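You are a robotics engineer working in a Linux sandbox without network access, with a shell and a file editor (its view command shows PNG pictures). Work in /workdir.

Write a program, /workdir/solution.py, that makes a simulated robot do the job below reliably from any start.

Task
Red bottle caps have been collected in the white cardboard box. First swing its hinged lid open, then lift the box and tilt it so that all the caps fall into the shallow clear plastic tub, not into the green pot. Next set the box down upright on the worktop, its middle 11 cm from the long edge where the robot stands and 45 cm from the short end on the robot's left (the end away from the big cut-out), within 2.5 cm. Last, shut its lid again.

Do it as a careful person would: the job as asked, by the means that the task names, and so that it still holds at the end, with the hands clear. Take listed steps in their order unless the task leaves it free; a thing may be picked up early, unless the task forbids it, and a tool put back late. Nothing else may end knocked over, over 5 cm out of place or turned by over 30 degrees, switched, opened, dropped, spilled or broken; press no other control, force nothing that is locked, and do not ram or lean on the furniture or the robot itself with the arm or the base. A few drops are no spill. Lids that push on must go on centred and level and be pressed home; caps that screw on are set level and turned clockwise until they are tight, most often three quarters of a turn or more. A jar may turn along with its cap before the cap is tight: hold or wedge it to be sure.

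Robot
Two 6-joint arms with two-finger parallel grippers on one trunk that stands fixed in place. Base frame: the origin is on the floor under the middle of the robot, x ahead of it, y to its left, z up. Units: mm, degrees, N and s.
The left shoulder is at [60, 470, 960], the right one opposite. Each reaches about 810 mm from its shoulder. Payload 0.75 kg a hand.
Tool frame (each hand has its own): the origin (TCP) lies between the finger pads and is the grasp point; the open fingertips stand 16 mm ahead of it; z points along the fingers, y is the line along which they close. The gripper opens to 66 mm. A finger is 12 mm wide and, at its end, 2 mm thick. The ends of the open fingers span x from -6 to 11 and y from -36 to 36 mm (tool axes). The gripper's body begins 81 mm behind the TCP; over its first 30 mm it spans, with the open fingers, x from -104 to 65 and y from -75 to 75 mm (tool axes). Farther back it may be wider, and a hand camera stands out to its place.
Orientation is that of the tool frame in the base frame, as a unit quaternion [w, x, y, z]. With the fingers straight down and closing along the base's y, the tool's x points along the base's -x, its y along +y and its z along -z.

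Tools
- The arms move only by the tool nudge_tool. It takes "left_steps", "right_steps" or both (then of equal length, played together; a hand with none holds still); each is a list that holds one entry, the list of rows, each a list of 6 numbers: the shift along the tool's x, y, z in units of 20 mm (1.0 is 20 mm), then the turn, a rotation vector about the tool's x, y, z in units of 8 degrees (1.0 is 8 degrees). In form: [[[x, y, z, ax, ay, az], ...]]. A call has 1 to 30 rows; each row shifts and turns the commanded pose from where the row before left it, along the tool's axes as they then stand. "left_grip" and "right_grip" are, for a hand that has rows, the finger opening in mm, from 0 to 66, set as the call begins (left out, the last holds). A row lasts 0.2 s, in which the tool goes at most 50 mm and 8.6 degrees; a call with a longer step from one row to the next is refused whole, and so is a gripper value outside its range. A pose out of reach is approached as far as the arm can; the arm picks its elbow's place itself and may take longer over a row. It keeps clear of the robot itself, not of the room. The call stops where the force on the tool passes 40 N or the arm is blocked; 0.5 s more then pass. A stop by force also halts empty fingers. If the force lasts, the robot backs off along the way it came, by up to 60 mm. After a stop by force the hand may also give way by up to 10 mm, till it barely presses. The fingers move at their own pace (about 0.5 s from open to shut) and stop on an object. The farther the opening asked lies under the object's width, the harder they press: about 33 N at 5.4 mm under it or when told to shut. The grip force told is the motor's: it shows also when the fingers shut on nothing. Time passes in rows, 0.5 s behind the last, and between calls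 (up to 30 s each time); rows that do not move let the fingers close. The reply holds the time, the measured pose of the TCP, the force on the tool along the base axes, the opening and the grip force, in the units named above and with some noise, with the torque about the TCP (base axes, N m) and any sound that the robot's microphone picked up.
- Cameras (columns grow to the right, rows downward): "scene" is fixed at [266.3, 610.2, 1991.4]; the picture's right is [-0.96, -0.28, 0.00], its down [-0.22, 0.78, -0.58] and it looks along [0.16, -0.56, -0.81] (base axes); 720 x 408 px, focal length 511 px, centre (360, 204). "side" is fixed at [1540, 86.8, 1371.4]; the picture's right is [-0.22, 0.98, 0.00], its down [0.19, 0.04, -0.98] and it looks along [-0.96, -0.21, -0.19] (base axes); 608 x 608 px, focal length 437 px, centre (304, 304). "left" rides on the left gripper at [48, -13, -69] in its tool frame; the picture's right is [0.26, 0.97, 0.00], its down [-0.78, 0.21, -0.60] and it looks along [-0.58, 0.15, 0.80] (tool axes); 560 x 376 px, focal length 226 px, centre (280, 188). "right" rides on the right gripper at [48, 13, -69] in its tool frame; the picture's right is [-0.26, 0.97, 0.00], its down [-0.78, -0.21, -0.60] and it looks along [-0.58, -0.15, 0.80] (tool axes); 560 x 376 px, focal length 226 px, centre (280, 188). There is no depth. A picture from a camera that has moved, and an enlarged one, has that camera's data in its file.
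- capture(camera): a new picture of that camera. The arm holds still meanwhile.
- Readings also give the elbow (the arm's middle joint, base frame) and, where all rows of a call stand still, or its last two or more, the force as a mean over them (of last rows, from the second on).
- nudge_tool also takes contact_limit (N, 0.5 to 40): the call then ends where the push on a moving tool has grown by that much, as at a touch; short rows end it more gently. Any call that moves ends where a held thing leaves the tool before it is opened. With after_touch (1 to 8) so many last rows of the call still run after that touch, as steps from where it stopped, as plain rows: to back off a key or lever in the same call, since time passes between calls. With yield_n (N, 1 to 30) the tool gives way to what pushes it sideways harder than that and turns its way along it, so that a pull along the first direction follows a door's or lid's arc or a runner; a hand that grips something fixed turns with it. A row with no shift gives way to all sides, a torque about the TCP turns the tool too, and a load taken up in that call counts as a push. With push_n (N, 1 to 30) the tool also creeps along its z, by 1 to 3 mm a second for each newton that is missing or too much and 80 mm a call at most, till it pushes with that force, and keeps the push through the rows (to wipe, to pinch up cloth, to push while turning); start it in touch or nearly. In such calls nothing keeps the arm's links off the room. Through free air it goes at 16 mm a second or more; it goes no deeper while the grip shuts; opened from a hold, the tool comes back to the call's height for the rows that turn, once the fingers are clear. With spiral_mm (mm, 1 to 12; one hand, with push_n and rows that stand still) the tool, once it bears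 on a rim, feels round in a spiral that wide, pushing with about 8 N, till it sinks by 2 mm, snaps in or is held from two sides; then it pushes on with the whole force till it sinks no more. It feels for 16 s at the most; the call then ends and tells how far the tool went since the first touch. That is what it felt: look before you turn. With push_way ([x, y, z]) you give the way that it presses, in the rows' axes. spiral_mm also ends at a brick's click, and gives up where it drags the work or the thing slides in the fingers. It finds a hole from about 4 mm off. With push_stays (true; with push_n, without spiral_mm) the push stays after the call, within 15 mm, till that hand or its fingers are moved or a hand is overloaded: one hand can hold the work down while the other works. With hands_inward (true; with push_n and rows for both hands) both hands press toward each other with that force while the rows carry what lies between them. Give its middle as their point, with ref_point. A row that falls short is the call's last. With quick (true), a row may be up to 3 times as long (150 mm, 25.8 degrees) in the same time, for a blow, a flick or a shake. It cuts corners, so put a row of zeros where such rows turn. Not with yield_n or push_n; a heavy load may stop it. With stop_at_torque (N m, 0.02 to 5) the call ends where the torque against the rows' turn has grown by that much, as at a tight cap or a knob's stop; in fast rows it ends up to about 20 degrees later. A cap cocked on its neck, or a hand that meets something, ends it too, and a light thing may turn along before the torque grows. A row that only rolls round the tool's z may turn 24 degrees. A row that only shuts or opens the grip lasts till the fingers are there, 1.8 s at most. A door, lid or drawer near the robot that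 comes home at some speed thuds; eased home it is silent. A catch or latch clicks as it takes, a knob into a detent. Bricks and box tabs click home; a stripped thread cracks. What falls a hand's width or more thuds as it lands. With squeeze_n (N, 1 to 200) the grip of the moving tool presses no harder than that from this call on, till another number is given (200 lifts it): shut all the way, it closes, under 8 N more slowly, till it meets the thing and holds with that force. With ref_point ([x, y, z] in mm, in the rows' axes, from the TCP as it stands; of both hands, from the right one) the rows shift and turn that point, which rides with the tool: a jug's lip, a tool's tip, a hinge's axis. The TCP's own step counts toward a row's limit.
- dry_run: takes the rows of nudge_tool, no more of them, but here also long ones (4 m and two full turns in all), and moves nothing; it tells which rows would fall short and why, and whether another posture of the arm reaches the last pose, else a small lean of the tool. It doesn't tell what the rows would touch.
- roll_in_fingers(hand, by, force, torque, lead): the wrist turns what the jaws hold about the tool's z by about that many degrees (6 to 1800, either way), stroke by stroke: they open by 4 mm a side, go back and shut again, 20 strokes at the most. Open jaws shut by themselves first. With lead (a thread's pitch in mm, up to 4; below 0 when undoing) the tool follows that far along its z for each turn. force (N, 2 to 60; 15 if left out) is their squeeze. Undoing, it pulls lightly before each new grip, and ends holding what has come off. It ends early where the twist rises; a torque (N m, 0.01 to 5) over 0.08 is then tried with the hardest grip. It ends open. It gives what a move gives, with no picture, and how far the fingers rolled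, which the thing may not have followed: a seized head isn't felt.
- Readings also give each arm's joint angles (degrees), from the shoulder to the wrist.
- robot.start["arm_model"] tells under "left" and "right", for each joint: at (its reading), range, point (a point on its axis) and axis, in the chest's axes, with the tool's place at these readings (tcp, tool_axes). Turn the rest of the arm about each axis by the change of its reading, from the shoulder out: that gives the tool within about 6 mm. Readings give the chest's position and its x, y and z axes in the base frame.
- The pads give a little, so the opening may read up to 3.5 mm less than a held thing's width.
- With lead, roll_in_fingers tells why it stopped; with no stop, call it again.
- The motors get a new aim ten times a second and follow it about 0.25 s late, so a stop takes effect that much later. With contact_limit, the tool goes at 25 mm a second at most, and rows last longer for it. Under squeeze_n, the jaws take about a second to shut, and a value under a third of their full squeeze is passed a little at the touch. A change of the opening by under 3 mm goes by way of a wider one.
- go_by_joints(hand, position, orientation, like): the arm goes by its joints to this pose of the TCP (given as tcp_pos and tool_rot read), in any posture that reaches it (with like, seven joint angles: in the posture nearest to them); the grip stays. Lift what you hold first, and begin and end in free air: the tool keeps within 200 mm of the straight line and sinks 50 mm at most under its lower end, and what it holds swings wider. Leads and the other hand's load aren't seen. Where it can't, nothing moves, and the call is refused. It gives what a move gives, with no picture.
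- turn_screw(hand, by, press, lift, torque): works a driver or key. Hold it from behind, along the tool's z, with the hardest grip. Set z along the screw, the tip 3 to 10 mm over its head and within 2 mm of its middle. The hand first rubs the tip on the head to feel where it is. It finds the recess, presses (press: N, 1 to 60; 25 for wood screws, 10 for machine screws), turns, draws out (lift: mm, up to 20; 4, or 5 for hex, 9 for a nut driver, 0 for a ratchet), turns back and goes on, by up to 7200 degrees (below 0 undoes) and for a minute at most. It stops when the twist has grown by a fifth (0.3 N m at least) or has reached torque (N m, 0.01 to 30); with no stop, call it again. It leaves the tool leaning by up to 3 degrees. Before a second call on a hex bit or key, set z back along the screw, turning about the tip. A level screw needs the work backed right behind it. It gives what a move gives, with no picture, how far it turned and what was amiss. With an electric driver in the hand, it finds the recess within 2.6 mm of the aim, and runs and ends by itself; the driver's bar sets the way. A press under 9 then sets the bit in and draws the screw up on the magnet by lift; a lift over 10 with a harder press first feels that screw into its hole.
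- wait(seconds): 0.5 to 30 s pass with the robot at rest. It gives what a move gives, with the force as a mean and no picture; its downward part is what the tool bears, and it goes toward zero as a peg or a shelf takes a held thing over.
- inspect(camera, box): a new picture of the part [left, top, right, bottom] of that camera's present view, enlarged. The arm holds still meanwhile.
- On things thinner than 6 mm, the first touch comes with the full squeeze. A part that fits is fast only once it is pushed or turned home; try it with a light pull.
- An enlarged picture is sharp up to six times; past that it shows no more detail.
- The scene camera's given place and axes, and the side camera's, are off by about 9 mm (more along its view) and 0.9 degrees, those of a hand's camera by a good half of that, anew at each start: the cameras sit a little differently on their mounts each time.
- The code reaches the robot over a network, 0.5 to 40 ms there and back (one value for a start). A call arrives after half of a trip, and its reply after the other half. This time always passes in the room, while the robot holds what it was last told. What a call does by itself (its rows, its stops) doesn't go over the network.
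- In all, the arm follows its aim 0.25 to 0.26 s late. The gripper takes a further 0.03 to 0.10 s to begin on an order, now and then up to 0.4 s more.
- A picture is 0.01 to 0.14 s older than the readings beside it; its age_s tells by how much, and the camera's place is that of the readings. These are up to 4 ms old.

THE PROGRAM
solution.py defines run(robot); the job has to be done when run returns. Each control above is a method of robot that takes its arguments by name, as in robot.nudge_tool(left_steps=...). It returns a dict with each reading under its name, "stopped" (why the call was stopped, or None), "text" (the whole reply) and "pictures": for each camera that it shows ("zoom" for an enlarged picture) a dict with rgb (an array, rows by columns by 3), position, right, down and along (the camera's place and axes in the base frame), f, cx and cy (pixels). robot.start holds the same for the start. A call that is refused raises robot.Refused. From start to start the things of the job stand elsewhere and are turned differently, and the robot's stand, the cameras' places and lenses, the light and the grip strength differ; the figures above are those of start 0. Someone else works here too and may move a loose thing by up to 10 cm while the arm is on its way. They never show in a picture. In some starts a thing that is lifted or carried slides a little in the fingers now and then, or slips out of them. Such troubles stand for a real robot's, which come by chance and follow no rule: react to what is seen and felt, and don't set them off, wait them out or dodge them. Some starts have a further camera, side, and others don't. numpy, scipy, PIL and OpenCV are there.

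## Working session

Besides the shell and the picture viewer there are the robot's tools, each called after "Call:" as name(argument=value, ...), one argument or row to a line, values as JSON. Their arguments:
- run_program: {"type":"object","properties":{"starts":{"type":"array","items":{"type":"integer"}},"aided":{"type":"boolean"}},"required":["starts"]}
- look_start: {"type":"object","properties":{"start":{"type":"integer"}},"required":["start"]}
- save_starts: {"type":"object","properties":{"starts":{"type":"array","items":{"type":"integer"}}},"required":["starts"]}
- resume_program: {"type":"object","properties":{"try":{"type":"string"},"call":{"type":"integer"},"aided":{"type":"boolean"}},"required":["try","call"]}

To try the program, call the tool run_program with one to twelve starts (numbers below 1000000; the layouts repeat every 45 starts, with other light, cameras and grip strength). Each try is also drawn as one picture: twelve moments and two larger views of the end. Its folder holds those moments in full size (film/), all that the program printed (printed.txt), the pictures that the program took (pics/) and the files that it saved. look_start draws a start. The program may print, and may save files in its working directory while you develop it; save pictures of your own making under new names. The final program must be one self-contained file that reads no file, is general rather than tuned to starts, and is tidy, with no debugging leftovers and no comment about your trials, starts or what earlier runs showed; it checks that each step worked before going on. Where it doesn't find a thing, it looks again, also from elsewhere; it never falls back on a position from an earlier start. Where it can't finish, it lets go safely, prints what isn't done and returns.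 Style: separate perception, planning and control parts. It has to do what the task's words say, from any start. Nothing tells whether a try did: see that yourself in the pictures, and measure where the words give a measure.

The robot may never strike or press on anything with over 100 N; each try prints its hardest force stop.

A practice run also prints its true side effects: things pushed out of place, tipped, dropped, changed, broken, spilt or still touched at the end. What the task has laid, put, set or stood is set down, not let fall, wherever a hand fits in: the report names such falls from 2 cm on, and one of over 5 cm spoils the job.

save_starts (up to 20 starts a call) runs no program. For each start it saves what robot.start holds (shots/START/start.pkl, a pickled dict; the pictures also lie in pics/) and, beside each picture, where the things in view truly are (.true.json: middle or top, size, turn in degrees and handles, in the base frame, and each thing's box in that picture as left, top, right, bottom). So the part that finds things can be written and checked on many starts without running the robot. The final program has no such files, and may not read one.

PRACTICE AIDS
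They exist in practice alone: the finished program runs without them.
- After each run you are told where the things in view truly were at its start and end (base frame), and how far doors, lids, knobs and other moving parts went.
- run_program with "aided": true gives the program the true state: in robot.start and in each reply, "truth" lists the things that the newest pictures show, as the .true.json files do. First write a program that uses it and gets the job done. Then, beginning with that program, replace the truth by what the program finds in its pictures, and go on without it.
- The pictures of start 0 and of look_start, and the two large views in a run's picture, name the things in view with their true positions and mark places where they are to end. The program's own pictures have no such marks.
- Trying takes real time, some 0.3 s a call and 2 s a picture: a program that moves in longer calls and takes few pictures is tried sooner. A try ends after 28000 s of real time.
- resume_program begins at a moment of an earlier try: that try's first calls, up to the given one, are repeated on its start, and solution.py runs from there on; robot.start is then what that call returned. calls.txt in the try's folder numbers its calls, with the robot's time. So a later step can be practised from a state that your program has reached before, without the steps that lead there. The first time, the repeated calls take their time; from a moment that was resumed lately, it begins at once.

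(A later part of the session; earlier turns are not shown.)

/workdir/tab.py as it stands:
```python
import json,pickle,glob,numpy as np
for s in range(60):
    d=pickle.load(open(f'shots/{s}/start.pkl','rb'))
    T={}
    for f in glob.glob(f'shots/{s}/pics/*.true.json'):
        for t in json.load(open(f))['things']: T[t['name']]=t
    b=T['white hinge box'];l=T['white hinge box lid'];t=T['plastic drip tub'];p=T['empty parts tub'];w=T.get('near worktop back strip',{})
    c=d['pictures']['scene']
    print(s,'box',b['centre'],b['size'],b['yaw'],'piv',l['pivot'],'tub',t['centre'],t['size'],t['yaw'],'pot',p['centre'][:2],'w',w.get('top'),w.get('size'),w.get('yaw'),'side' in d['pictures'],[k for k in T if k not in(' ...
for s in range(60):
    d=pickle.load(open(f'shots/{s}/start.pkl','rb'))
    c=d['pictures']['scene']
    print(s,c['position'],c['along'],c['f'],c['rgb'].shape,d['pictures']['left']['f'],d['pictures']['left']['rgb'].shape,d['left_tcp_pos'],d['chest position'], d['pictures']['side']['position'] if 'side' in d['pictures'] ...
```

```bash
cd /workdir && sed -i "s/p=T\['empty parts tub'\]/p=T.get('empty parts tub',{'centre':[0,0]})/" tab.py && python3 tab.py | tail -n +31
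```

```text
30 box [520.0, 149.0, 969.0] [150.0, 150.0, 98.0] -90.0 piv [595.0, 149.0, 1020.0] tub [493.0, 333.0, 945.0] [160.0, 120.0, 50.0] 73.0 pot [0, 0] w [493.0, -155.0, 920.0] [1170.0, 254.0] 90.0 True []
31 box [420.0, -102.0, 969.0] [150.0, 150.0, 98.0] -90.0 piv [495.0, -102.0, 1020.0] tub [376.0, 145.0, 945.0] [160.0, 120.0, 50.0] 179.0 pot [500.0, -422.0] w [393.0, -405.0, 920.0] [1170.0, 254.0] 90.0 True []
32 box [360.0, 72.0, 969.0] [150.0, 150.0, 98.0] 90.0 piv [285.0, 72.0, 1020.0] tub [459.0, 285.0, 945.0] [160.0, 120.0, 50.0] -20.0 pot [470.0, -270.0] w [393.0, -155.0, 920.0] [1170.0, 254.0] 90.0 True ['masking tape roll']
33 box [470.0, -103.0, 969.0] [150.0, 150.0, 98.0] -90.0 piv [545.0, -103.0, 1020.0] tub [412.0, 179.0, 945.0] [160.0, 120.0, 50.0] 148.0 pot [550.0, -423.0] w [443.0, -355.0, 920.0] [1170.0, 254.0] 90.0 True []
34 box [475.0, -91.0, 969.0] [150.0, 150.0, 98.0] -180.0 piv [475.0, -166.0, 1020.0] tub [412.0, 149.0, 945.0] [160.0, 120.0, 50.0] 45.0 pot [542.0, -420.0] w [393.0, -305.0, 920.0] [1170.0, 254.0] 90.0 True []
35 box [396.0, -162.0, 969.0] [150.0, 150.0, 98.0] -91.0 piv [471.0, -163.0, 1020.0] tub [369.0, 153.0, 945.0] [160.0, 120.0, 50.0] -90.0 pot [500.0, -494.0] w [393.0, -305.0, 920.0] [1170.0, 254.0] 90.0 True []
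36 box [470.0, -92.0, 969.0] [150.0, 150.0, 98.0] -90.0 piv [545.0, -92.0, 1020.0] tub [491.0, 168.0, 945.0] [160.0, 120.0, 50.0] -133.0 pot [550.0, -412.0] w [443.0, -355.0, 920.0] [1170.0, 254.0] 90.0 True []
37 box [420.0, -158.0, 969.0] [150.0, 150.0, 98.0] -90.0 piv [495.0, -158.0, 1020.0] tub [455.0, 112.0, 945.0] [160.0, 120.0, 50.0] 75.0 pot [500.0, -478.0] w [393.0, -305.0, 920.0] [1170.0, 254.0] 90.0 True []
38 box [520.0, -76.0, 969.0] [150.0, 150.0, 98.0] -90.0 piv [595.0, -76.0, 1020.0] tub [431.0, 239.0, 945.0] [160.0, 120.0, 50.0] 57.0 pot [600.0, -396.0] w [493.0, -205.0, 920.0] [1170.0, 254.0] 90.0 True []
39 box [440.0, -129.0, 969.0] [150.0, 150.0, 98.0] -91.0 piv [515.0, -130.0, 1020.0] tub [456.0, 289.0, 945.0] [160.0, 120.0, 50.0] 102.0 pot [600.0, -366.0] w [493.0, -205.0, 920.0] [1170.0, 254.0] 90.0 True []
40 box [470.0, -40.0, 969.0] [150.0, 150.0, 98.0] -90.0 piv [545.0, -40.0, 1020.0] tub [446.0, 154.0, 945.0] [160.0, 120.0, 50.0] -87.0 pot [550.0, -360.0] w [443.0, -355.0, 920.0] [1170.0, 254.0] 90.0 True []
41 box [470.0, -40.0, 969.0] [150.0, 150.0, 98.0] -90.0 piv [545.0, -40.0, 1020.0] tub [507.0, 151.0, 945.0] [160.0, 120.0, 50.0] -63.0 pot [550.0, -360.0] w [443.0, -355.0, 920.0] [1170.0, 254.0] 90.0 True []
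42 box [503.0, -39.0, 969.0] [150.0, 150.0, 98.0] 90.0 piv [428.0, -38.0, 1020.0] tub [469.0, 280.0, 945.0] [160.0, 120.0, 50.0] -97.0 pot [585.0, -370.0] w [443.0, -255.0, 920.0] [1170.0, 254.0] 90.0 True []
43 box [501.0, 76.0, 969.0] [150.0, 150.0, 98.0] 90.0 piv [426.0, 76.0, 1020.0] tub [535.0, 284.0, 945.0] [160.0, 120.0, 50.0] -130.0 pot [0, 0] w [493.0, -105.0, 920.0] [1170.0, 254.0] 90.0 True []
44 box [520.0, -200.0, 969.0] [150.0, 150.0, 98.0] -90.0 piv [595.0, -200.0, 1020.0] tub [371.0, -16.0, 945.0] [160.0, 120.0, 50.0] 30.0 pot [600.0, -520.0] w [393.0, -405.0, 920.0] [1170.0, 254.0] 90.0 True []
45 box [550.0, -5.0, 969.0] [150.0, 150.0, 98.0] -179.0 piv [551.0, -80.0, 1020.0] tub [543.0, 251.0, 945.0] [160.0, 120.0, 50.0] 8.0 pot [650.0, -318.0] w [543.0, -155.0, 920.0] [1170.0, 254.0] 90.0 True []
46 box [476.0, -100.0, 969.0] [150.0, 150.0, 98.0] -90.0 piv [551.0, -100.0, 1020.0] tub [391.0, 143.0, 945.0] [160.0, 120.0, 50.0] 173.0 pot [556.0, -420.0] w [393.0, -305.0, 920.0] [1170.0, 254.0] 90.0 True []
47 box [420.0, -135.0, 969.0] [150.0, 150.0, 98.0] -90.0 piv [495.0, -135.0, 1020.0] tub [419.0, 139.0, 945.0] [160.0, 120.0, 50.0] 49.0 pot [500.0, -455.0] w [393.0, -305.0, 920.0] [1170.0, 254.0] 90.0 True []
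48 box [420.0, -21.0, 969.0] [150.0, 150.0, 98.0] -90.0 piv [495.0, -21.0, 1020.0] tub [369.0, 161.0, 945.0] [160.0, 120.0, 50.0] -2.0 pot [500.0, -341.0] w [393.0, -305.0, 920.0] [1170.0, 254.0] 90.0 True []
49 box [470.0, -73.0, 969.0] [150.0, 150.0, 98.0] -90.0 piv [545.0, -73.0, 1020.0] tub [410.0, 189.0, 945.0] [160.0, 120.0, 50.0] 64.0 pot [550.0, -393.0] w [443.0, -205.0, 920.0] [1170.0, 254.0] 90.0 True []
50 box [569.0, -200.0, 969.0] [150.0, 150.0, 98.0] -90.0 piv [644.0, -200.0, 1020.0] tub [384.0, 4.0, 945.0] [160.0, 120.0, 50.0] 122.0 pot [649.0, -520.0] w [393.0, -405.0, 920.0] [1170.0, 254.0] 90.0 True []
51 box [420.0, -7.0, 969.0] [150.0, 150.0, 98.0] -90.0 piv [495.0, -7.0, 1020.0] tub [420.0, 206.0, 945.0] [160.0, 120.0, 50.0] -135.0 pot [500.0, -327.0] w [393.0, -305.0, 920.0] [1170.0, 254.0] 90.0 True []
52 box [420.0, -53.0, 969.0] [150.0, 150.0, 98.0] -90.0 piv [495.0, -53.0, 1020.0] tub [414.0, 126.0, 945.0] [160.0, 120.0, 50.0] 150.0 pot [500.0, -373.0] w [393.0, -305.0, 920.0] [1170.0, 254.0] 90.0 True []
53 box [544.0, 28.0, 969.0] [150.0, 150.0, 98.0] 0.0 piv [544.0, 103.0, 1020.0] tub [403.0, 253.0, 945.0] [160.0, 120.0, 50.0] -118.0 pot [601.0, -270.0] w [443.0, -155.0, 920.0] [1170.0, 254.0] 90.0 True []
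54 box [568.0, -200.0, 969.0] [150.0, 150.0, 98.0] -90.0 piv [643.0, -200.0, 1020.0] tub [370.0, 25.0, 945.0] [160.0, 120.0, 50.0] -140.0 pot [648.0, -520.0] w [393.0, -405.0, 920.0] [1170.0, 254.0] 90.0 True []
55 box [574.0, -145.0, 969.0] [150.0, 150.0, 98.0] 180.0 piv [573.0, -220.0, 1020.0] tub [462.0, 46.0, 945.0] [160.0, 120.0, 50.0] 62.0 pot [697.0, -470.0] w [443.0, -355.0, 920.0] [1170.0, 254.0] 90.0 True []
56 box [470.0, -82.0, 969.0] [150.0, 150.0, 98.0] -90.0 piv [545.0, -82.0, 1020.0] tub [492.0, 113.0, 945.0] [160.0, 120.0, 50.0] 137.0 pot [550.0, -402.0] w [443.0, -355.0, 920.0] [1170.0, 254.0] 90.0 True []
57 box [487.0, -87.0, 969.0] [150.0, 150.0, 98.0] 90.0 piv [412.0, -87.0, 1020.0] tub [417.0, 130.0, 945.0] [160.0, 120.0, 50.0] -76.0 pot [562.0, -420.0] w [393.0, -305.0, 920.0] [1170.0, 254.0] 90.0 True []
58 box [557.0, -56.0, 969.0] [150.0, 150.0, 98.0] 180.0 piv [557.0, -131.0, 1020.0] tub [459.0, 206.0, 945.0] [160.0, 120.0, 50.0] 114.0 pot [600.0, -388.0] w [493.0, -205.0, 920.0] [1170.0, 254.0] 90.0 True []
59 box [525.0, -92.0, 969.0] [150.0, 150.0, 98.0] -1.0 piv [526.0, -17.0, 1020.0] tub [396.0, 161.0, 945.0] [160.0, 120.0, 50.0] -170.0 pot [550.0, -454.0] w [443.0, -255.0, 920.0] [1170.0, 254.0] 90.0 True []
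0 [ 266.3  610.2 1991.4] [ 0.1609 -0.562  -0.8113] 511.4 (408, 720, 3) 226.2 (376, 560, 3) [300.4, 470.5, 1158.0] [-0.0, -0.1, 960.0] [1540.    86.8 1371.4]
1 [ 119.5  493.8 2093.8] [ 0.182  -0.458  -0.8701] 523.8 (408, 720, 3) 226.2 (376, 560, 3) [300.2, 470.1, 1158.3] [-0.1, 0.1, 960.0] [ 654.3  900.2 1433.6]
2 [1191.    33.5 1935.6] [-0.714  -0.1632 -0.6808] 511.8 (408, 720, 3) 226.2 (376, 560, 3) [300.5, 470.6, 1158.3] [-0.0, -0.1, 960.1] [-118.4  820.8 1567.9]
3 [1031.1   25.6 2089.1] [-0.5884 -0.1512 -0.7943] 523.4 (408, 720, 3) 226.2 (376, 560, 3) [300.2, 469.9, 1158.0] [0.2, -0.1, 960.1] [1391.4  719.4 1757.8]
4 [1333.4  108.4 1719.2] [-0.8365 -0.2066 -0.5074] 519.2 (408, 720, 3) 226.2 (376, 560, 3) [300.0, 470.0, 1158.3] [-0.1, 0.1, 959.9] [-209.5  734.6 1606.7]
5 [ -96.2  909.1 2100.5] [ 0.2918 -0.6683 -0.6843] 560.5 (408, 720, 3) 226.2 (376, 560, 3) [300.3, 470.2, 1157.9] [0.1, -0.1, 959.9] [1569.2  -28.7 1349.9]
6 [ 315.6 -980.4 2077.3] [ 0.0053  0.5146 -0.8574] 327.5 (408, 720, 3) 226.2 (376, 560, 3) [300.6, 469.9, 1158.5] [0.1, -0.1, 960.0] [1381.1  236.8 1445.3]
7 [1082.1  381.2 1862.3] [-0.6477 -0.4011 -0.6478] 549.4 (408, 720, 3) 226.2 (376, 560, 3) [299.9, 469.8, 1158.1] [-0.0, -0.1, 960.2] [  954.7 -1160.   1491.7]
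8 [ 515.1  660.7 1944.2] [-0.1176 -0.5625 -0.8184] 440.9 (408, 720, 3) 226.2 (376, 560, 3) [300.4, 470.2, 1158.0] [0.2, 0.0, 959.9] [-474.1  558.7 1370.4]
9 [ 565.9  726.6 1863. ] [-0.1233 -0.6744 -0.728 ] 449.9 (408, 720, 3) 226.2 (376, 560, 3) [300.6, 470.4, 1157.8] [0.0, -0.0, 960.0] [1437.1  191.8 1589.4]
10 [1107.3  -81.8 2132.4] [-0.5582 -0.0866 -0.8251] 521.9 (408, 720, 3) 226.2 (376, 560, 3) [300.3, 469.5, 1157.6] [-0.2, 0.0, 960.0] [  796.9 -1347.5  1403.3]
11 [1233.1    7.8 1981.3] [-0.6853 -0.1569 -0.7112] 508.7 (408, 720, 3) 226.2 (376, 560, 3) [300.3, 470.0, 1158.4] [-0.1, -0.1, 960.0] [1185.   601.8 1483.5]
12 [ 325.1  582.  2051.2] [ 0.0073 -0.5552 -0.8317] 483.7 (408, 720, 3) 226.2 (376, 560, 3) [300.4, 469.7, 1158.0] [-0.1, 0.1, 960.1] [1427.  -536.3 1476.6]
13 [1348.5  122.7 1763.5] [-0.8108 -0.2205 -0.5423] 527.1 (408, 720, 3) 226.2 (376, 560, 3) [300.4, 470.7, 1158.0] [-0.1, 0.0, 960.0] [ 1135.8 -1013.1  1416.3]
14 [1552.4  221.4 2029. ] [-0.7691 -0.2409 -0.592 ] 560.5 (408, 720, 3) 226.2 (376, 560, 3) [300.2, 469.8, 1157.8] [0.2, -0.1, 960.1] [1181.8  533.9 1602.1]
15 [ -83.9  628.2 1894.8] [ 0.4167 -0.5645 -0.7125] 483.7 (408, 720, 3) 226.2 (376, 560, 3) [300.2, 470.2, 1158.3] [0.1, 0.1, 959.9] [1824.8  209.9 1500.3]
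16 [-169.7 -814.3 1865.2] [ 0.5334  0.5426 -0.6489] 494.4 (408, 720, 3) 226.2 (376, 560, 3) [300.6, 470.1, 1158.0] [-0.0, -0.1, 960.0] [  -27.2 -1498.5  1413.6]
17 [1122.5   66.  2079.3] [-0.5995 -0.1915 -0.7771] 517.2 (408, 720, 3) 226.2 (376, 560, 3) [300.4, 470.3, 1157.7] [0.2, -0.1, 960.0] [1474.6  138.  1524.6]
18 [1305.1 -329.5 1829.7] [-0.7778  0.1014 -0.6203] 519.2 (408, 720, 3) 226.2 (376, 560, 3) [300.4, 469.6, 1158.0] [-0.0, 0.1, 959.9] [1225.9  598.9 1360.2]
19 [ 171.9  485.3 2108.4] [ 0.1657 -0.4608 -0.8719] 452.1 (408, 720, 3) 226.2 (376, 560, 3) [300.2, 469.9, 1157.4] [-0.2, -0.1, 959.9] [1468.5 -188.2 1551.3]
20 [-230.4 -629.2 2123.9] [ 0.5525  0.303  -0.7764] 560.5 (408, 720, 3) 226.2 (376, 560, 3) [300.3, 470.2, 1157.6] [-0.0, -0.1, 960.3] [ 584.6  909.6 1485.4]
21 [ 861.8  692.7 1779. ] [-0.4262 -0.5959 -0.6806] 539.0 (408, 720, 3) 226.2 (376, 560, 3) [300.3, 470.0, 1158.0] [0.0, 0.0, 960.0] [1438.8 -414.4 1486.1]
22 [ -46.8 -737.2 1968. ] [ 0.4681  0.4868 -0.7375] 484.2 (408, 720, 3) 226.2 (376, 560, 3) [300.6, 470.3, 1157.8] [0.0, -0.0, 960.0] [ 320.9 1289.1 1573.2]
23 [1076.3  263.6 1911.1] [-0.6656 -0.3063 -0.6805] 548.7 (408, 720, 3) 226.2 (376, 560, 3) [300.1, 470.0, 1158.4] [-0.0, 0.0, 959.9] [ -381.7 -2315.7  1950.2]
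24 [1002.1 -136.5 2130.4] [-0.5817 -0.0397 -0.8124] 523.3 (408, 720, 3) 226.2 (376, 560, 3) [300.0, 469.7, 1158.1] [-0.2, -0.0, 960.1] [1302.1  403.3 1366. ]
25 [1273.1 -285.6 2005.1] [-0.6986  0.0176 -0.7153] 518.2 (408, 720, 3) 226.2 (376, 560, 3) [300.4, 470.3, 1158.0] [0.1, -0.0, 960.1] [ 912.3  770.5 1551.1]
26 [1304.2 -328.9 1817.1] [-0.8011  0.0717 -0.5942] 516.3 (408, 720, 3) 226.2 (376, 560, 3) [300.2, 469.6, 1158.1] [0.1, -0.1, 959.9] [1021.2  622.  1641.8]
27 [ 120.1 -807.2 2083. ] [ 0.2735  0.4771 -0.8352] 408.4 (408, 720, 3) 226.2 (376, 560, 3) [300.4, 469.5, 1158.4] [0.0, -0.2, 960.1] [1339.3 -588.  1589.1]
28 [1156.1   53.1 2128.4] [-0.5574 -0.178  -0.811 ] 527.9 (408, 720, 3) 226.2 (376, 560, 3) [300.4, 470.1, 1157.9] [0.1, 0.2, 960.1] [  533.5 -1323.5  1603.6]
29 [-128.3 -763.7 2156.2] [ 0.5105  0.2996 -0.806 ] 551.8 (408, 720, 3) 226.2 (376, 560, 3) [300.3, 470.2, 1158.1] [0.1, -0.1, 960.0] [ 936.9  792.5 1446.9]
30 [ 757.2  707.1 1826. ] [-0.3193 -0.5841 -0.7462] 553.1 (408, 720, 3) 226.2 (376, 560, 3) [300.6, 470.0, 1157.8] [0.1, -0.1, 960.0] [1255.5 -800.9 1504.8]
31 [ 287.9  535.4 2112.3] [ 0.0378 -0.5602 -0.8275] 504.4 (408, 720, 3) 226.2 (376, 560, 3) [300.4, 470.7, 1158.1] [-0.1, 0.1, 959.9] [ 714.9  818.3 1617.3]
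32 [1343.3 -874.3 1891.7] [-0.6766  0.4609 -0.5743] 535.9 (408, 720, 3) 226.2 (376, 560, 3) [300.7, 470.1, 1158.6] [-0.1, -0.0, 960.1] [  883.9 -1415.   1616.1]
33 [ 982.5  439.1 1968.6] [-0.4374 -0.5068 -0.7429] 560.5 (408, 720, 3) 226.2 (376, 560, 3) [300.4, 469.4, 1158.0] [-0.1, -0.0, 960.0] [ 1254.  -1427.8  1647.8]
34 [1306.8 -146.4 1830. ] [-0.813  -0.0506 -0.58  ] 505.8 (408, 720, 3) 226.2 (376, 560, 3) [300.7, 470.3, 1158.3] [0.1, -0.1, 960.1] [1182.8  586.5 1356.9]
35 [-480.1 -634.7 1967.7] [ 0.6865  0.3051 -0.66  ] 560.5 (408, 720, 3) 226.2 (376, 560, 3) [300.3, 469.4, 1157.9] [-0.0, -0.1, 959.9] [-1727.  -1418.8  1806.2]
36 [1228.8 -774.1 1828.6] [-0.67    0.3412 -0.6594] 457.0 (408, 720, 3) 226.2 (376, 560, 3) [300.3, 469.8, 1158.2] [0.0, 0.0, 960.0] [1514.6   76.8 1397.4]
37 [-281.3 -695.4 2073.9] [ 0.5581  0.3499 -0.7524] 560.5 (408, 720, 3) 226.2 (376, 560, 3) [300.5, 470.4, 1158.0] [0.1, -0.1, 960.0] [1215.2  503.2 1478.1]
38 [1370.  -109.1 1797.3] [-0.8166 -0.0582 -0.5743] 536.5 (408, 720, 3) 226.2 (376, 560, 3) [300.1, 470.5, 1157.9] [0.0, 0.1, 959.9] [   32.  -1572.6  1481. ]
39 [ -18.4 -797.7 2059. ] [ 0.4267  0.4378 -0.7914] 560.5 (408, 720, 3) 226.2 (376, 560, 3) [300.1, 470.5, 1158.3] [0.0, 0.0, 960.1] [1043.1  719.9 1509.8]
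40 [1227.2 -485.  1981.7] [-0.6666  0.1561 -0.7288] 549.4 (408, 720, 3) 226.2 (376, 560, 3) [300.3, 470.2, 1158.8] [0.1, 0.2, 960.0] [1306.   346.2 1659.4]
41 [1236.7 -684.7 1886. ] [-0.6712  0.2825 -0.6853] 476.2 (408, 720, 3) 226.2 (376, 560, 3) [300.2, 470.1, 1158.3] [-0.0, 0.0, 960.0] [ 830.   869.9 1362.3]
42 [1133.4  244.1 1929.4] [-0.6516 -0.2971 -0.6979] 538.2 (408, 720, 3) 226.2 (376, 560, 3) [300.4, 470.1, 1158.5] [0.0, -0.2, 960.0] [ 881.6  841.  1352.4]
43 [1144.7  -86.8 1986. ] [-0.6724 -0.0249 -0.7398] 560.5 (408, 720, 3) 226.2 (376, 560, 3) [300.8, 470.0, 1158.1] [0.1, 0.1, 960.2] [1412.8  192.7 1486.3]
44 [1370.7 -158.8 1846.7] [-0.8089 -0.0703 -0.5838] 496.4 (408, 720, 3) 226.2 (376, 560, 3) [300.6, 470.2, 1157.4] [0.2, -0.1, 960.1] [ 682.9  875.2 1489.7]
45 [ 592.1  738.8 1865.7] [-0.1694 -0.6329 -0.7555] 430.7 (408, 720, 3) 226.2 (376, 560, 3) [300.5, 470.4, 1158.1] [-0.0, -0.0, 960.0] [1537.7  -73.1 1471.7]
46 [ 566.   542.  2054.7] [-0.1573 -0.531  -0.8327] 535.5 (408, 720, 3) 226.2 (376, 560, 3) [300.2, 470.3, 1158.1] [0.1, -0.0, 960.0] [1293.1  391.  1535.6]
47 [-261.  -667.9 2102.5] [ 0.5422  0.3338 -0.7711] 560.5 (408, 720, 3) 226.2 (376, 560, 3) [300.7, 470.7, 1158.4] [0.0, 0.0, 960.1] [-127.   811.3 1582.8]
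48 [-157.3  330.9 2120.4] [ 0.3807 -0.3522 -0.855 ] 560.5 (408, 720, 3) 226.2 (376, 560, 3) [300.1, 470.0, 1158.2] [0.0, 0.0, 960.1] [1434.6  123.6 1387.4]
49 [1295.1   37.3 1808. ] [-0.8022 -0.1527 -0.5771] 524.6 (408, 720, 3) 226.2 (376, 560, 3) [300.0, 470.1, 1158.3] [-0.2, 0.1, 960.0] [-743.4 1223.4 1851.8]
50 [ 768.   620.7 1921.8] [-0.2684 -0.6452 -0.7153] 560.5 (408, 720, 3) 226.2 (376, 560, 3) [300.2, 470.3, 1158.0] [-0.1, -0.0, 960.0] [1476.2   30.3 1631.4]
51 [ 999.8  143.4 2075. ] [-0.5388 -0.2216 -0.8128] 536.0 (408, 720, 3) 226.2 (376, 560, 3) [300.6, 469.9, 1158.4] [-0.1, 0.0, 960.2] [1280.5  367.  1553.7]
52 [1005.7 -104.4 2133.1] [-0.5625 -0.0587 -0.8247] 525.1 (408, 720, 3) 226.2 (376, 560, 3) [299.9, 469.9, 1157.9] [0.0, -0.1, 959.9] [1438.  -464.2 1468.2]
53 [   6.  -779.7 2003.2] [ 0.4225  0.4926 -0.7608] 443.3 (408, 720, 3) 226.2 (376, 560, 3) [300.2, 470.0, 1157.8] [0.0, 0.2, 960.1] [1419.4  220.8 1381.4]
54 [1017.7 -682.8 2122.9] [-0.4602  0.2625 -0.8481] 475.6 (408, 720, 3) 226.2 (376, 560, 3) [300.5, 470.5, 1157.9] [0.1, -0.2, 959.9] [1492.2 -406.6 1660.2]
55 [ 883.8  416.5 2060.9] [-0.3337 -0.4867 -0.8074] 560.5 (408, 720, 3) 226.2 (376, 560, 3) [300.3, 469.7, 1157.6] [-0.1, 0.1, 960.1] [1447.3 -683.  1559.4]
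56 [1050.4  167.1 2085.5] [-0.5351 -0.2455 -0.8083] 530.3 (408, 720, 3) 226.2 (376, 560, 3) [300.4, 469.9, 1158.3] [-0.0, -0.0, 959.8] [-271.9  680.8 1638. ]
57 [ 416.7  525.2 2095. ] [-0.0691 -0.5136 -0.8552] 489.9 (408, 720, 3) 226.2 (376, 560, 3) [300.5, 469.5, 1158.0] [-0.0, -0.1, 960.0] [1476.3 -362.4 1427.6]
58 [1293.   331.  1710.1] [-0.7784 -0.366  -0.5101] 534.0 (408, 720, 3) 226.2 (376, 560, 3) [300.3, 470.4, 1157.7] [-0.2, 0.1, 960.1] [1373.1 -664.8 1534.1]
59 [1049.2  495.6 1831.3] [-0.5989 -0.4731 -0.6462] 560.5 (408, 720, 3) 226.2 (376, 560, 3) [300.3, 469.9, 1157.9] [0.1, 0.1, 959.9] [ 643.1  901.6 1496.2]
```

View /workdir/v/sheet0.png

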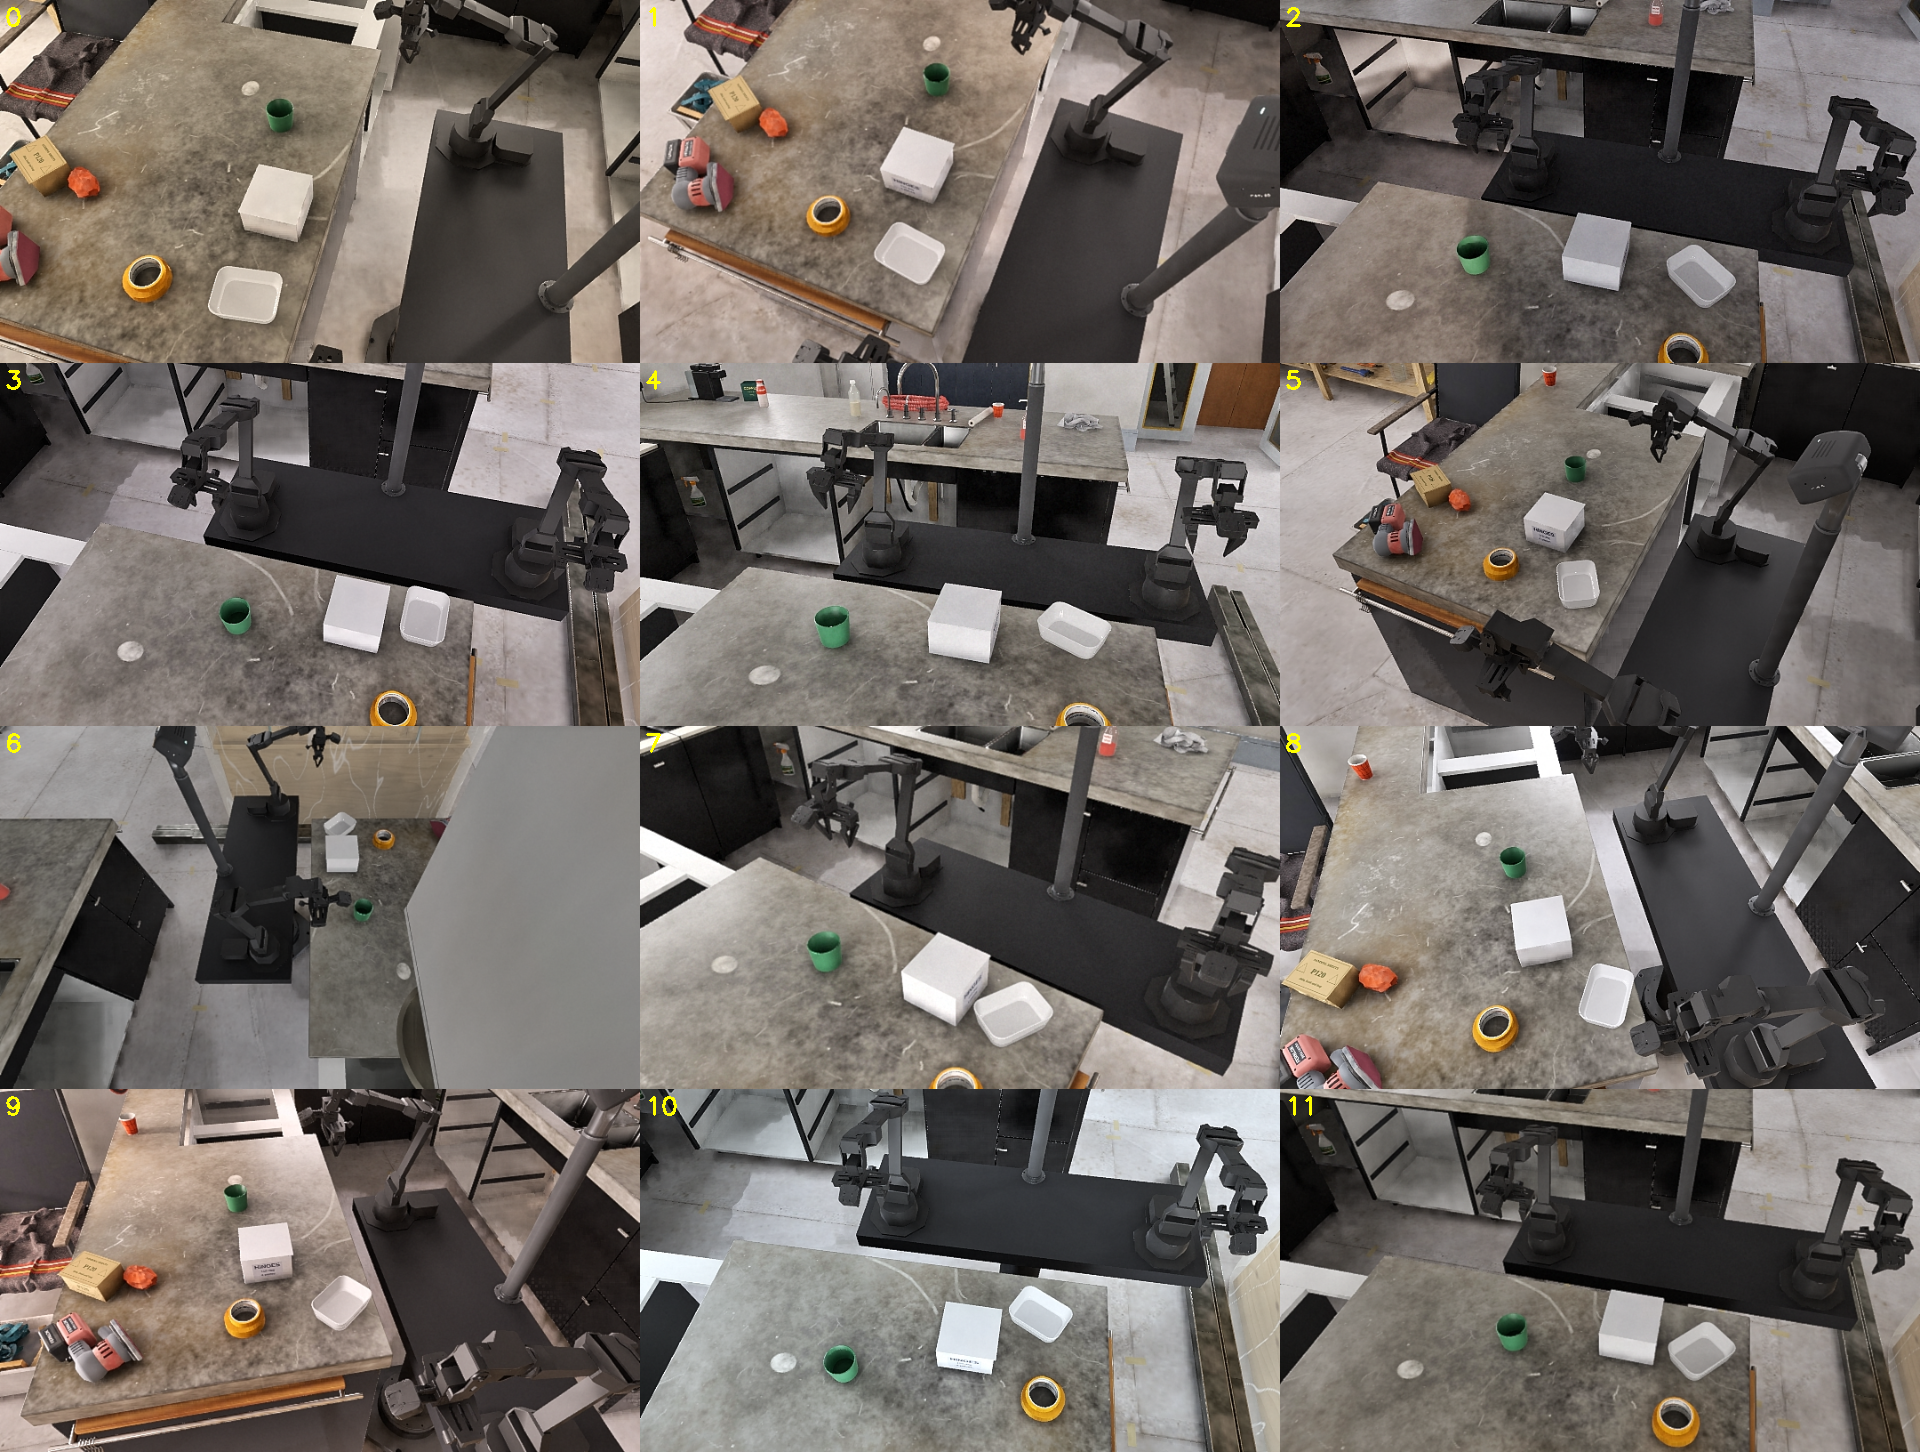

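View /workdir/v/sheet1.png

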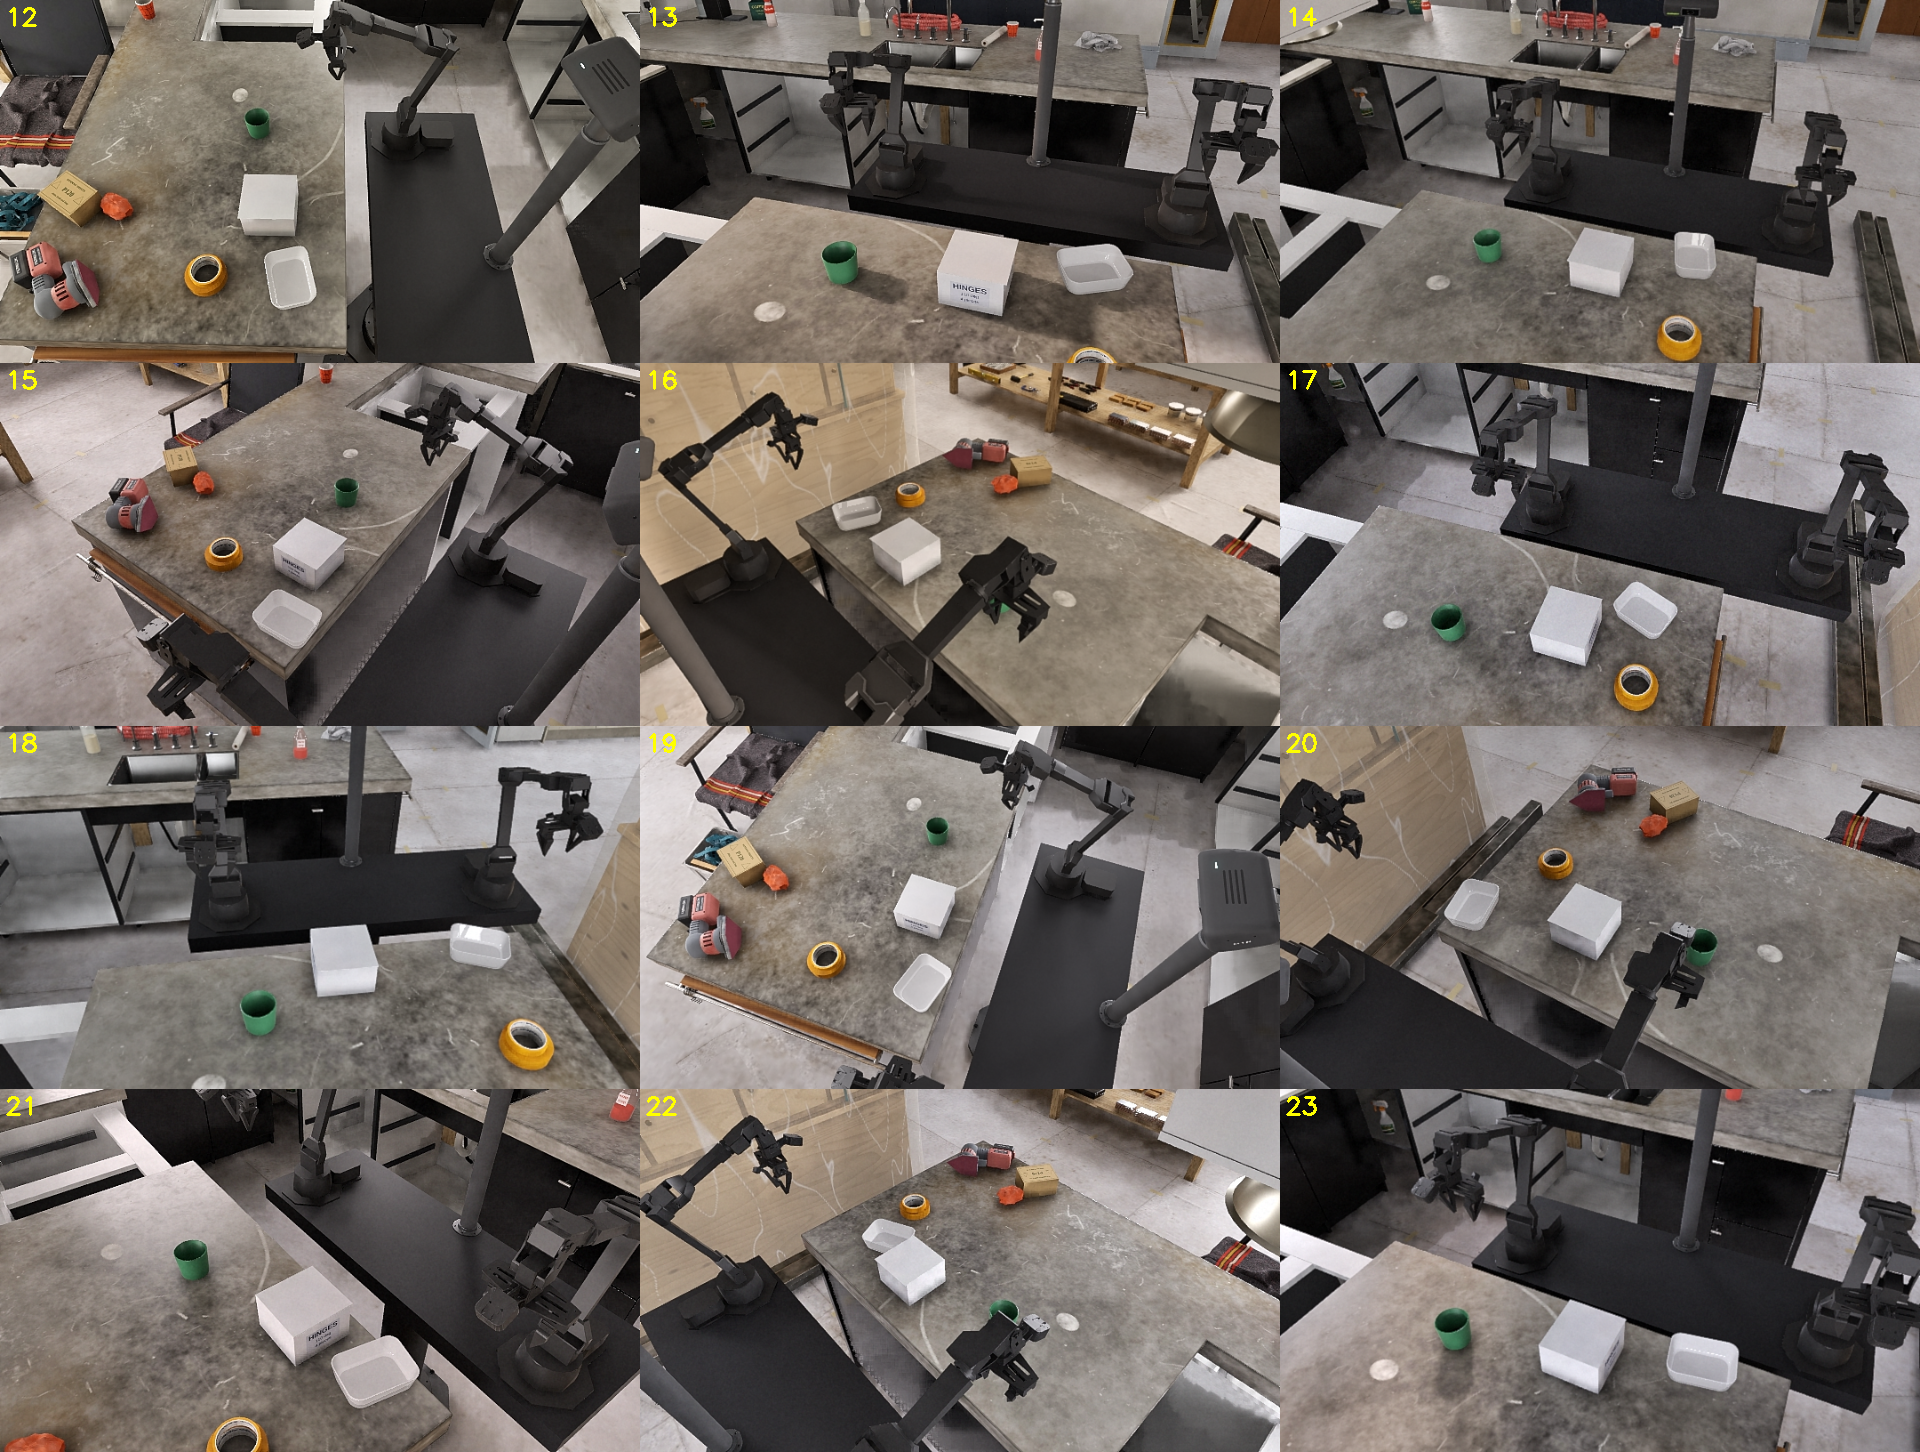

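```bash
cd /workdir && python3 -c "
import cv2
im=cv2.imread('runs/002_start1/pics/000_scene.png')[130:260,330:620]
cv2.imwrite('v/a.png',cv2.resize(im,None,fx=4,fy=4,interpolation=cv2.INTER_CUBIC))
"; ls runs/002_start1 runs/002_start1/pics
```

```text
runs/002_start1:
pics

runs/002_start1/pics:
000_left.json
000_left.png
000_right.json
000_right.png
000_scene.json
000_scene.png
000_side.json
000_side.png
```

View /workdir/v/a.png

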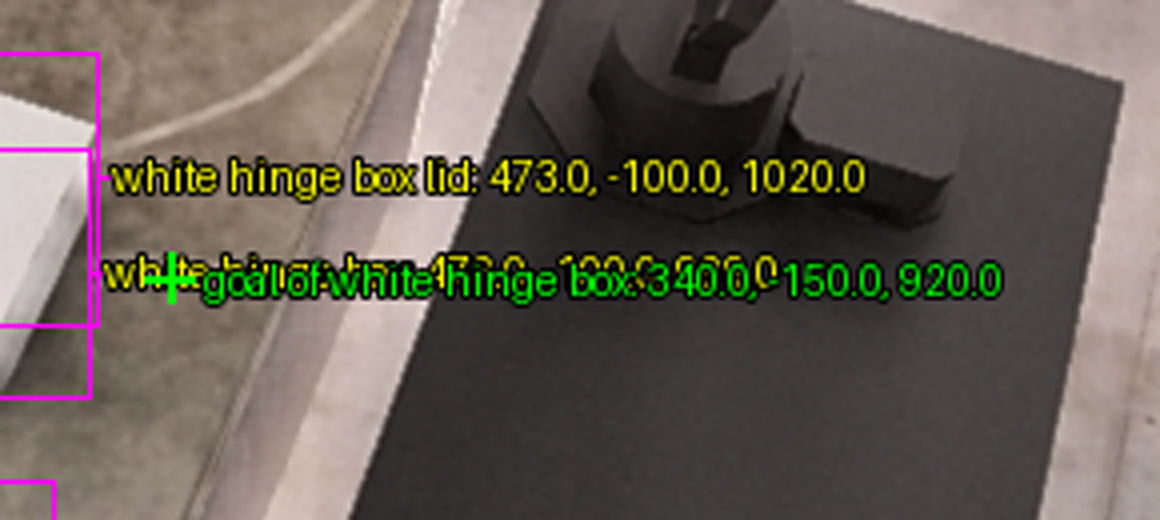

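```bash
cd /workdir && cat > util.py <<'E'
import pickle,json,glob,numpy as np,cv2
def load(s):
    d=pickle.load(open(f'shots/{s}/start.pkl','rb'))
    T={}
    for f in glob.glob(f'shots/{s}/pics/*.true.json'):
        for t in json.load(open(f))['things']: T[t['name']]=t
    return d,T
def proj(c,P):
    P=np.asarray(P,float)-c['position']
    z=P@c['along']
    return np.stack([c['cx']+c['f']*(P@c['right'])/z,c['cy']+c['f']*(P@c['down'])/z],-1)
def ortho(c,z,x0,x1,y0,y1,res):
    xs=np.arange(x1,x0,-res);ys=np.arange(y1,y0,-res)
    X,Y=np.meshgrid(xs,ys,indexing='ij')
    uv=proj(c,np.stack([X,Y,np.full_like(X,z,dtype=float)],-1)).astype(np.float32)
    return cv2.remap(c['rgb'],uv[...,0]-.5,uv[...,1]-.5,cv2.INTER_CUBIC)
def loadpic(p):
    c=json.load(open(p.replace('.png','.json')))
    c={k:(np.array(v) if isinstance(v,list) else v) for k,v in c.items()}
    c['rgb']=cv2.imread(p)[...,::-1].copy()
    return c
E
python3 -c "
from util import *
ims=[]
for s in [0,1,3,18,20,28]:
    d,T=load(s)
    x0,x1,y0,y1,res=100,900,-700,600,2
    im=ortho(d['pictures']['scene'],920,x0,x1,y0,y1,res)
    def px(x,y): return (int((y1-y)/res),int((x1-x)/res))
    for x in range(200,900,100):
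        cv2.line(im,px(x,y1),px(x,y1-30),(255,255,0),1);cv2.putText(im,str(x),px(x,y1-30),0,.4,(255,255,0))
    for y in range(-600,600,100):
        cv2.line(im,px(x0,y),px(x0+30,y),(255,255,0),1);cv2.putText(im,str(y),px(x0+30,y),0,.4,(255,255,0))
    w=T.get('near worktop back strip')
    if w:
        ex,ey=w['top'][0]-163,w['top'][1]+605
        cv2.line(im,px(ex,ey),px(ex,-700),(255,0,0),1);cv2.line(im,px(ex,ey),px(900,ey),(255,0,0),1)
    cv2.putText(im,str(s),(50,25),0,0.8,(255,255,0),2)
    ims.append(im)
cv2.imwrite('v/a.png',np.vstack([np.hstack(ims[i*2:i*2+2]) for i in range(3)])[...,::-1])
"
```

```text
(no output)
```

View /workdir/v/a.png

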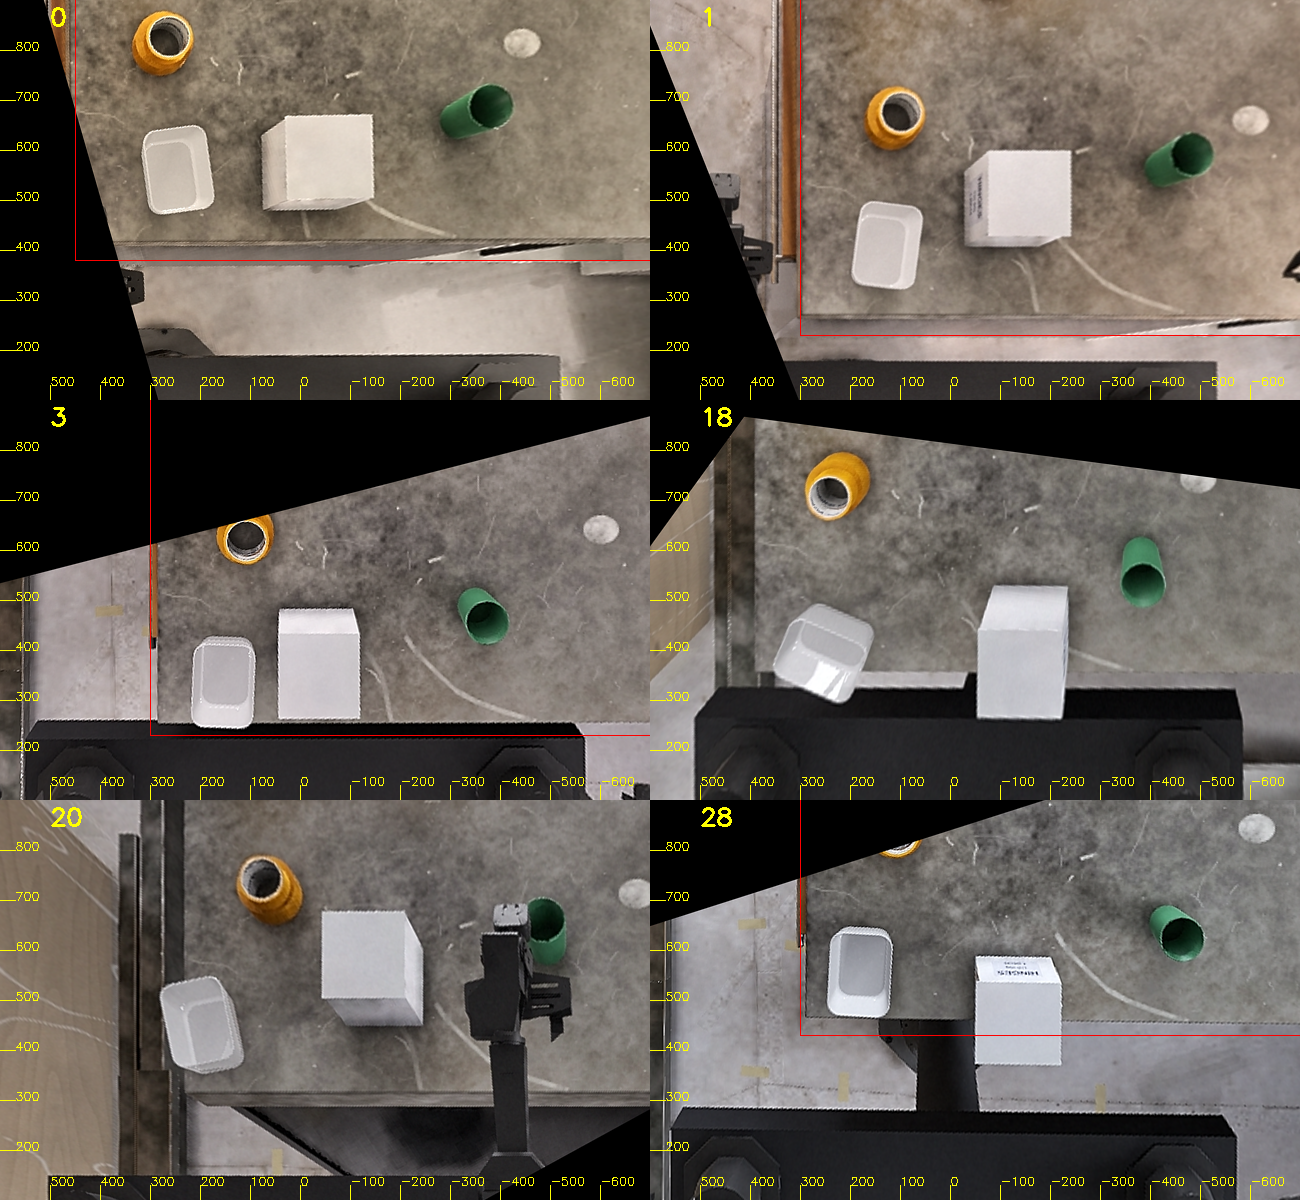

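Call:
look_start(
  start=3,
)

```text
time: 0.0
left_tcp_pos: [300.2, 469.9, 1158.0]
left_tool_rot: [-0.003, 0.0, 1.0, -0.001]
left_force: [0.1, 0.2, 0.0]
left_wrist_torque: [-0.01, -0.06, -0.01]
left_finger_gap: 66.0
left_finger_force: 0.1
left_joint angles: [0.0, -19.3, 0.0, 90.9, 0.1, 108.9, -0.1]
left_elbow: [17.1, 469.9, 1262.8]
right_tcp_pos: [300.3, -469.9, 1158.2]
right_tool_rot: [-0.002, -0.001, 1.0, 0.001]
right_force: [0.2, 1.1, -0.5]
right_wrist_torque: [-0.02, 0.0, -0.01]
right_finger_gap: 66.0
right_finger_force: 0.1
right_joint angles: [-0.1, -19.3, 0.0, 90.8, 0.1, 108.9, -0.2]
right_elbow: [17.1, -470.0, 1263.2]
chest position: [0.2, -0.1, 960.1]
chest axes: [[1.0, 0.0, 0.0], [0.0, 1.0, 0.0], [0.0, 0.0, 1.0]]
pictures: runs/005_start3/pics/000_scene.png, runs/005_start3/pics/000_right.png, runs/005_start3/pics/000_left.png, runs/005_start3/pics/000_side.png
```

Call:
look_start(
  start=8,
)

```text
time: 0.0
left_tcp_pos: [300.4, 470.2, 1158.0]
left_tool_rot: [-0.003, 0.0, 1.0, 0.0]
left_force: [-0.1, -0.4, -1.4]
left_wrist_torque: [0.04, -0.06, -0.01]
left_finger_gap: 66.0
left_finger_force: 0.0
left_joint angles: [-0.1, -19.3, 0.0, 90.8, 0.0, 108.9, -0.1]
left_elbow: [17.0, 470.1, 1263.0]
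right_tcp_pos: [300.5, -470.5, 1158.0]
right_tool_rot: [-0.003, -0.001, 1.0, -0.001]
right_force: [-0.2, -0.1, -0.7]
right_wrist_torque: [0.02, 0.02, 0.02]
right_finger_gap: 66.0
right_finger_force: 0.0
right_joint angles: [0.0, -19.2, 0.0, 90.8, -0.1, 108.9, -0.2]
right_elbow: [17.1, -470.0, 1263.0]
chest position: [0.2, 0.0, 959.9]
chest axes: [[1.0, 0.0, 0.0], [0.0, 1.0, 0.0], [0.0, 0.0, 1.0]]
pictures: runs/006_start8/pics/000_scene.png, runs/006_start8/pics/000_right.png, runs/006_start8/pics/000_left.png, runs/006_start8/pics/000_side.png
```

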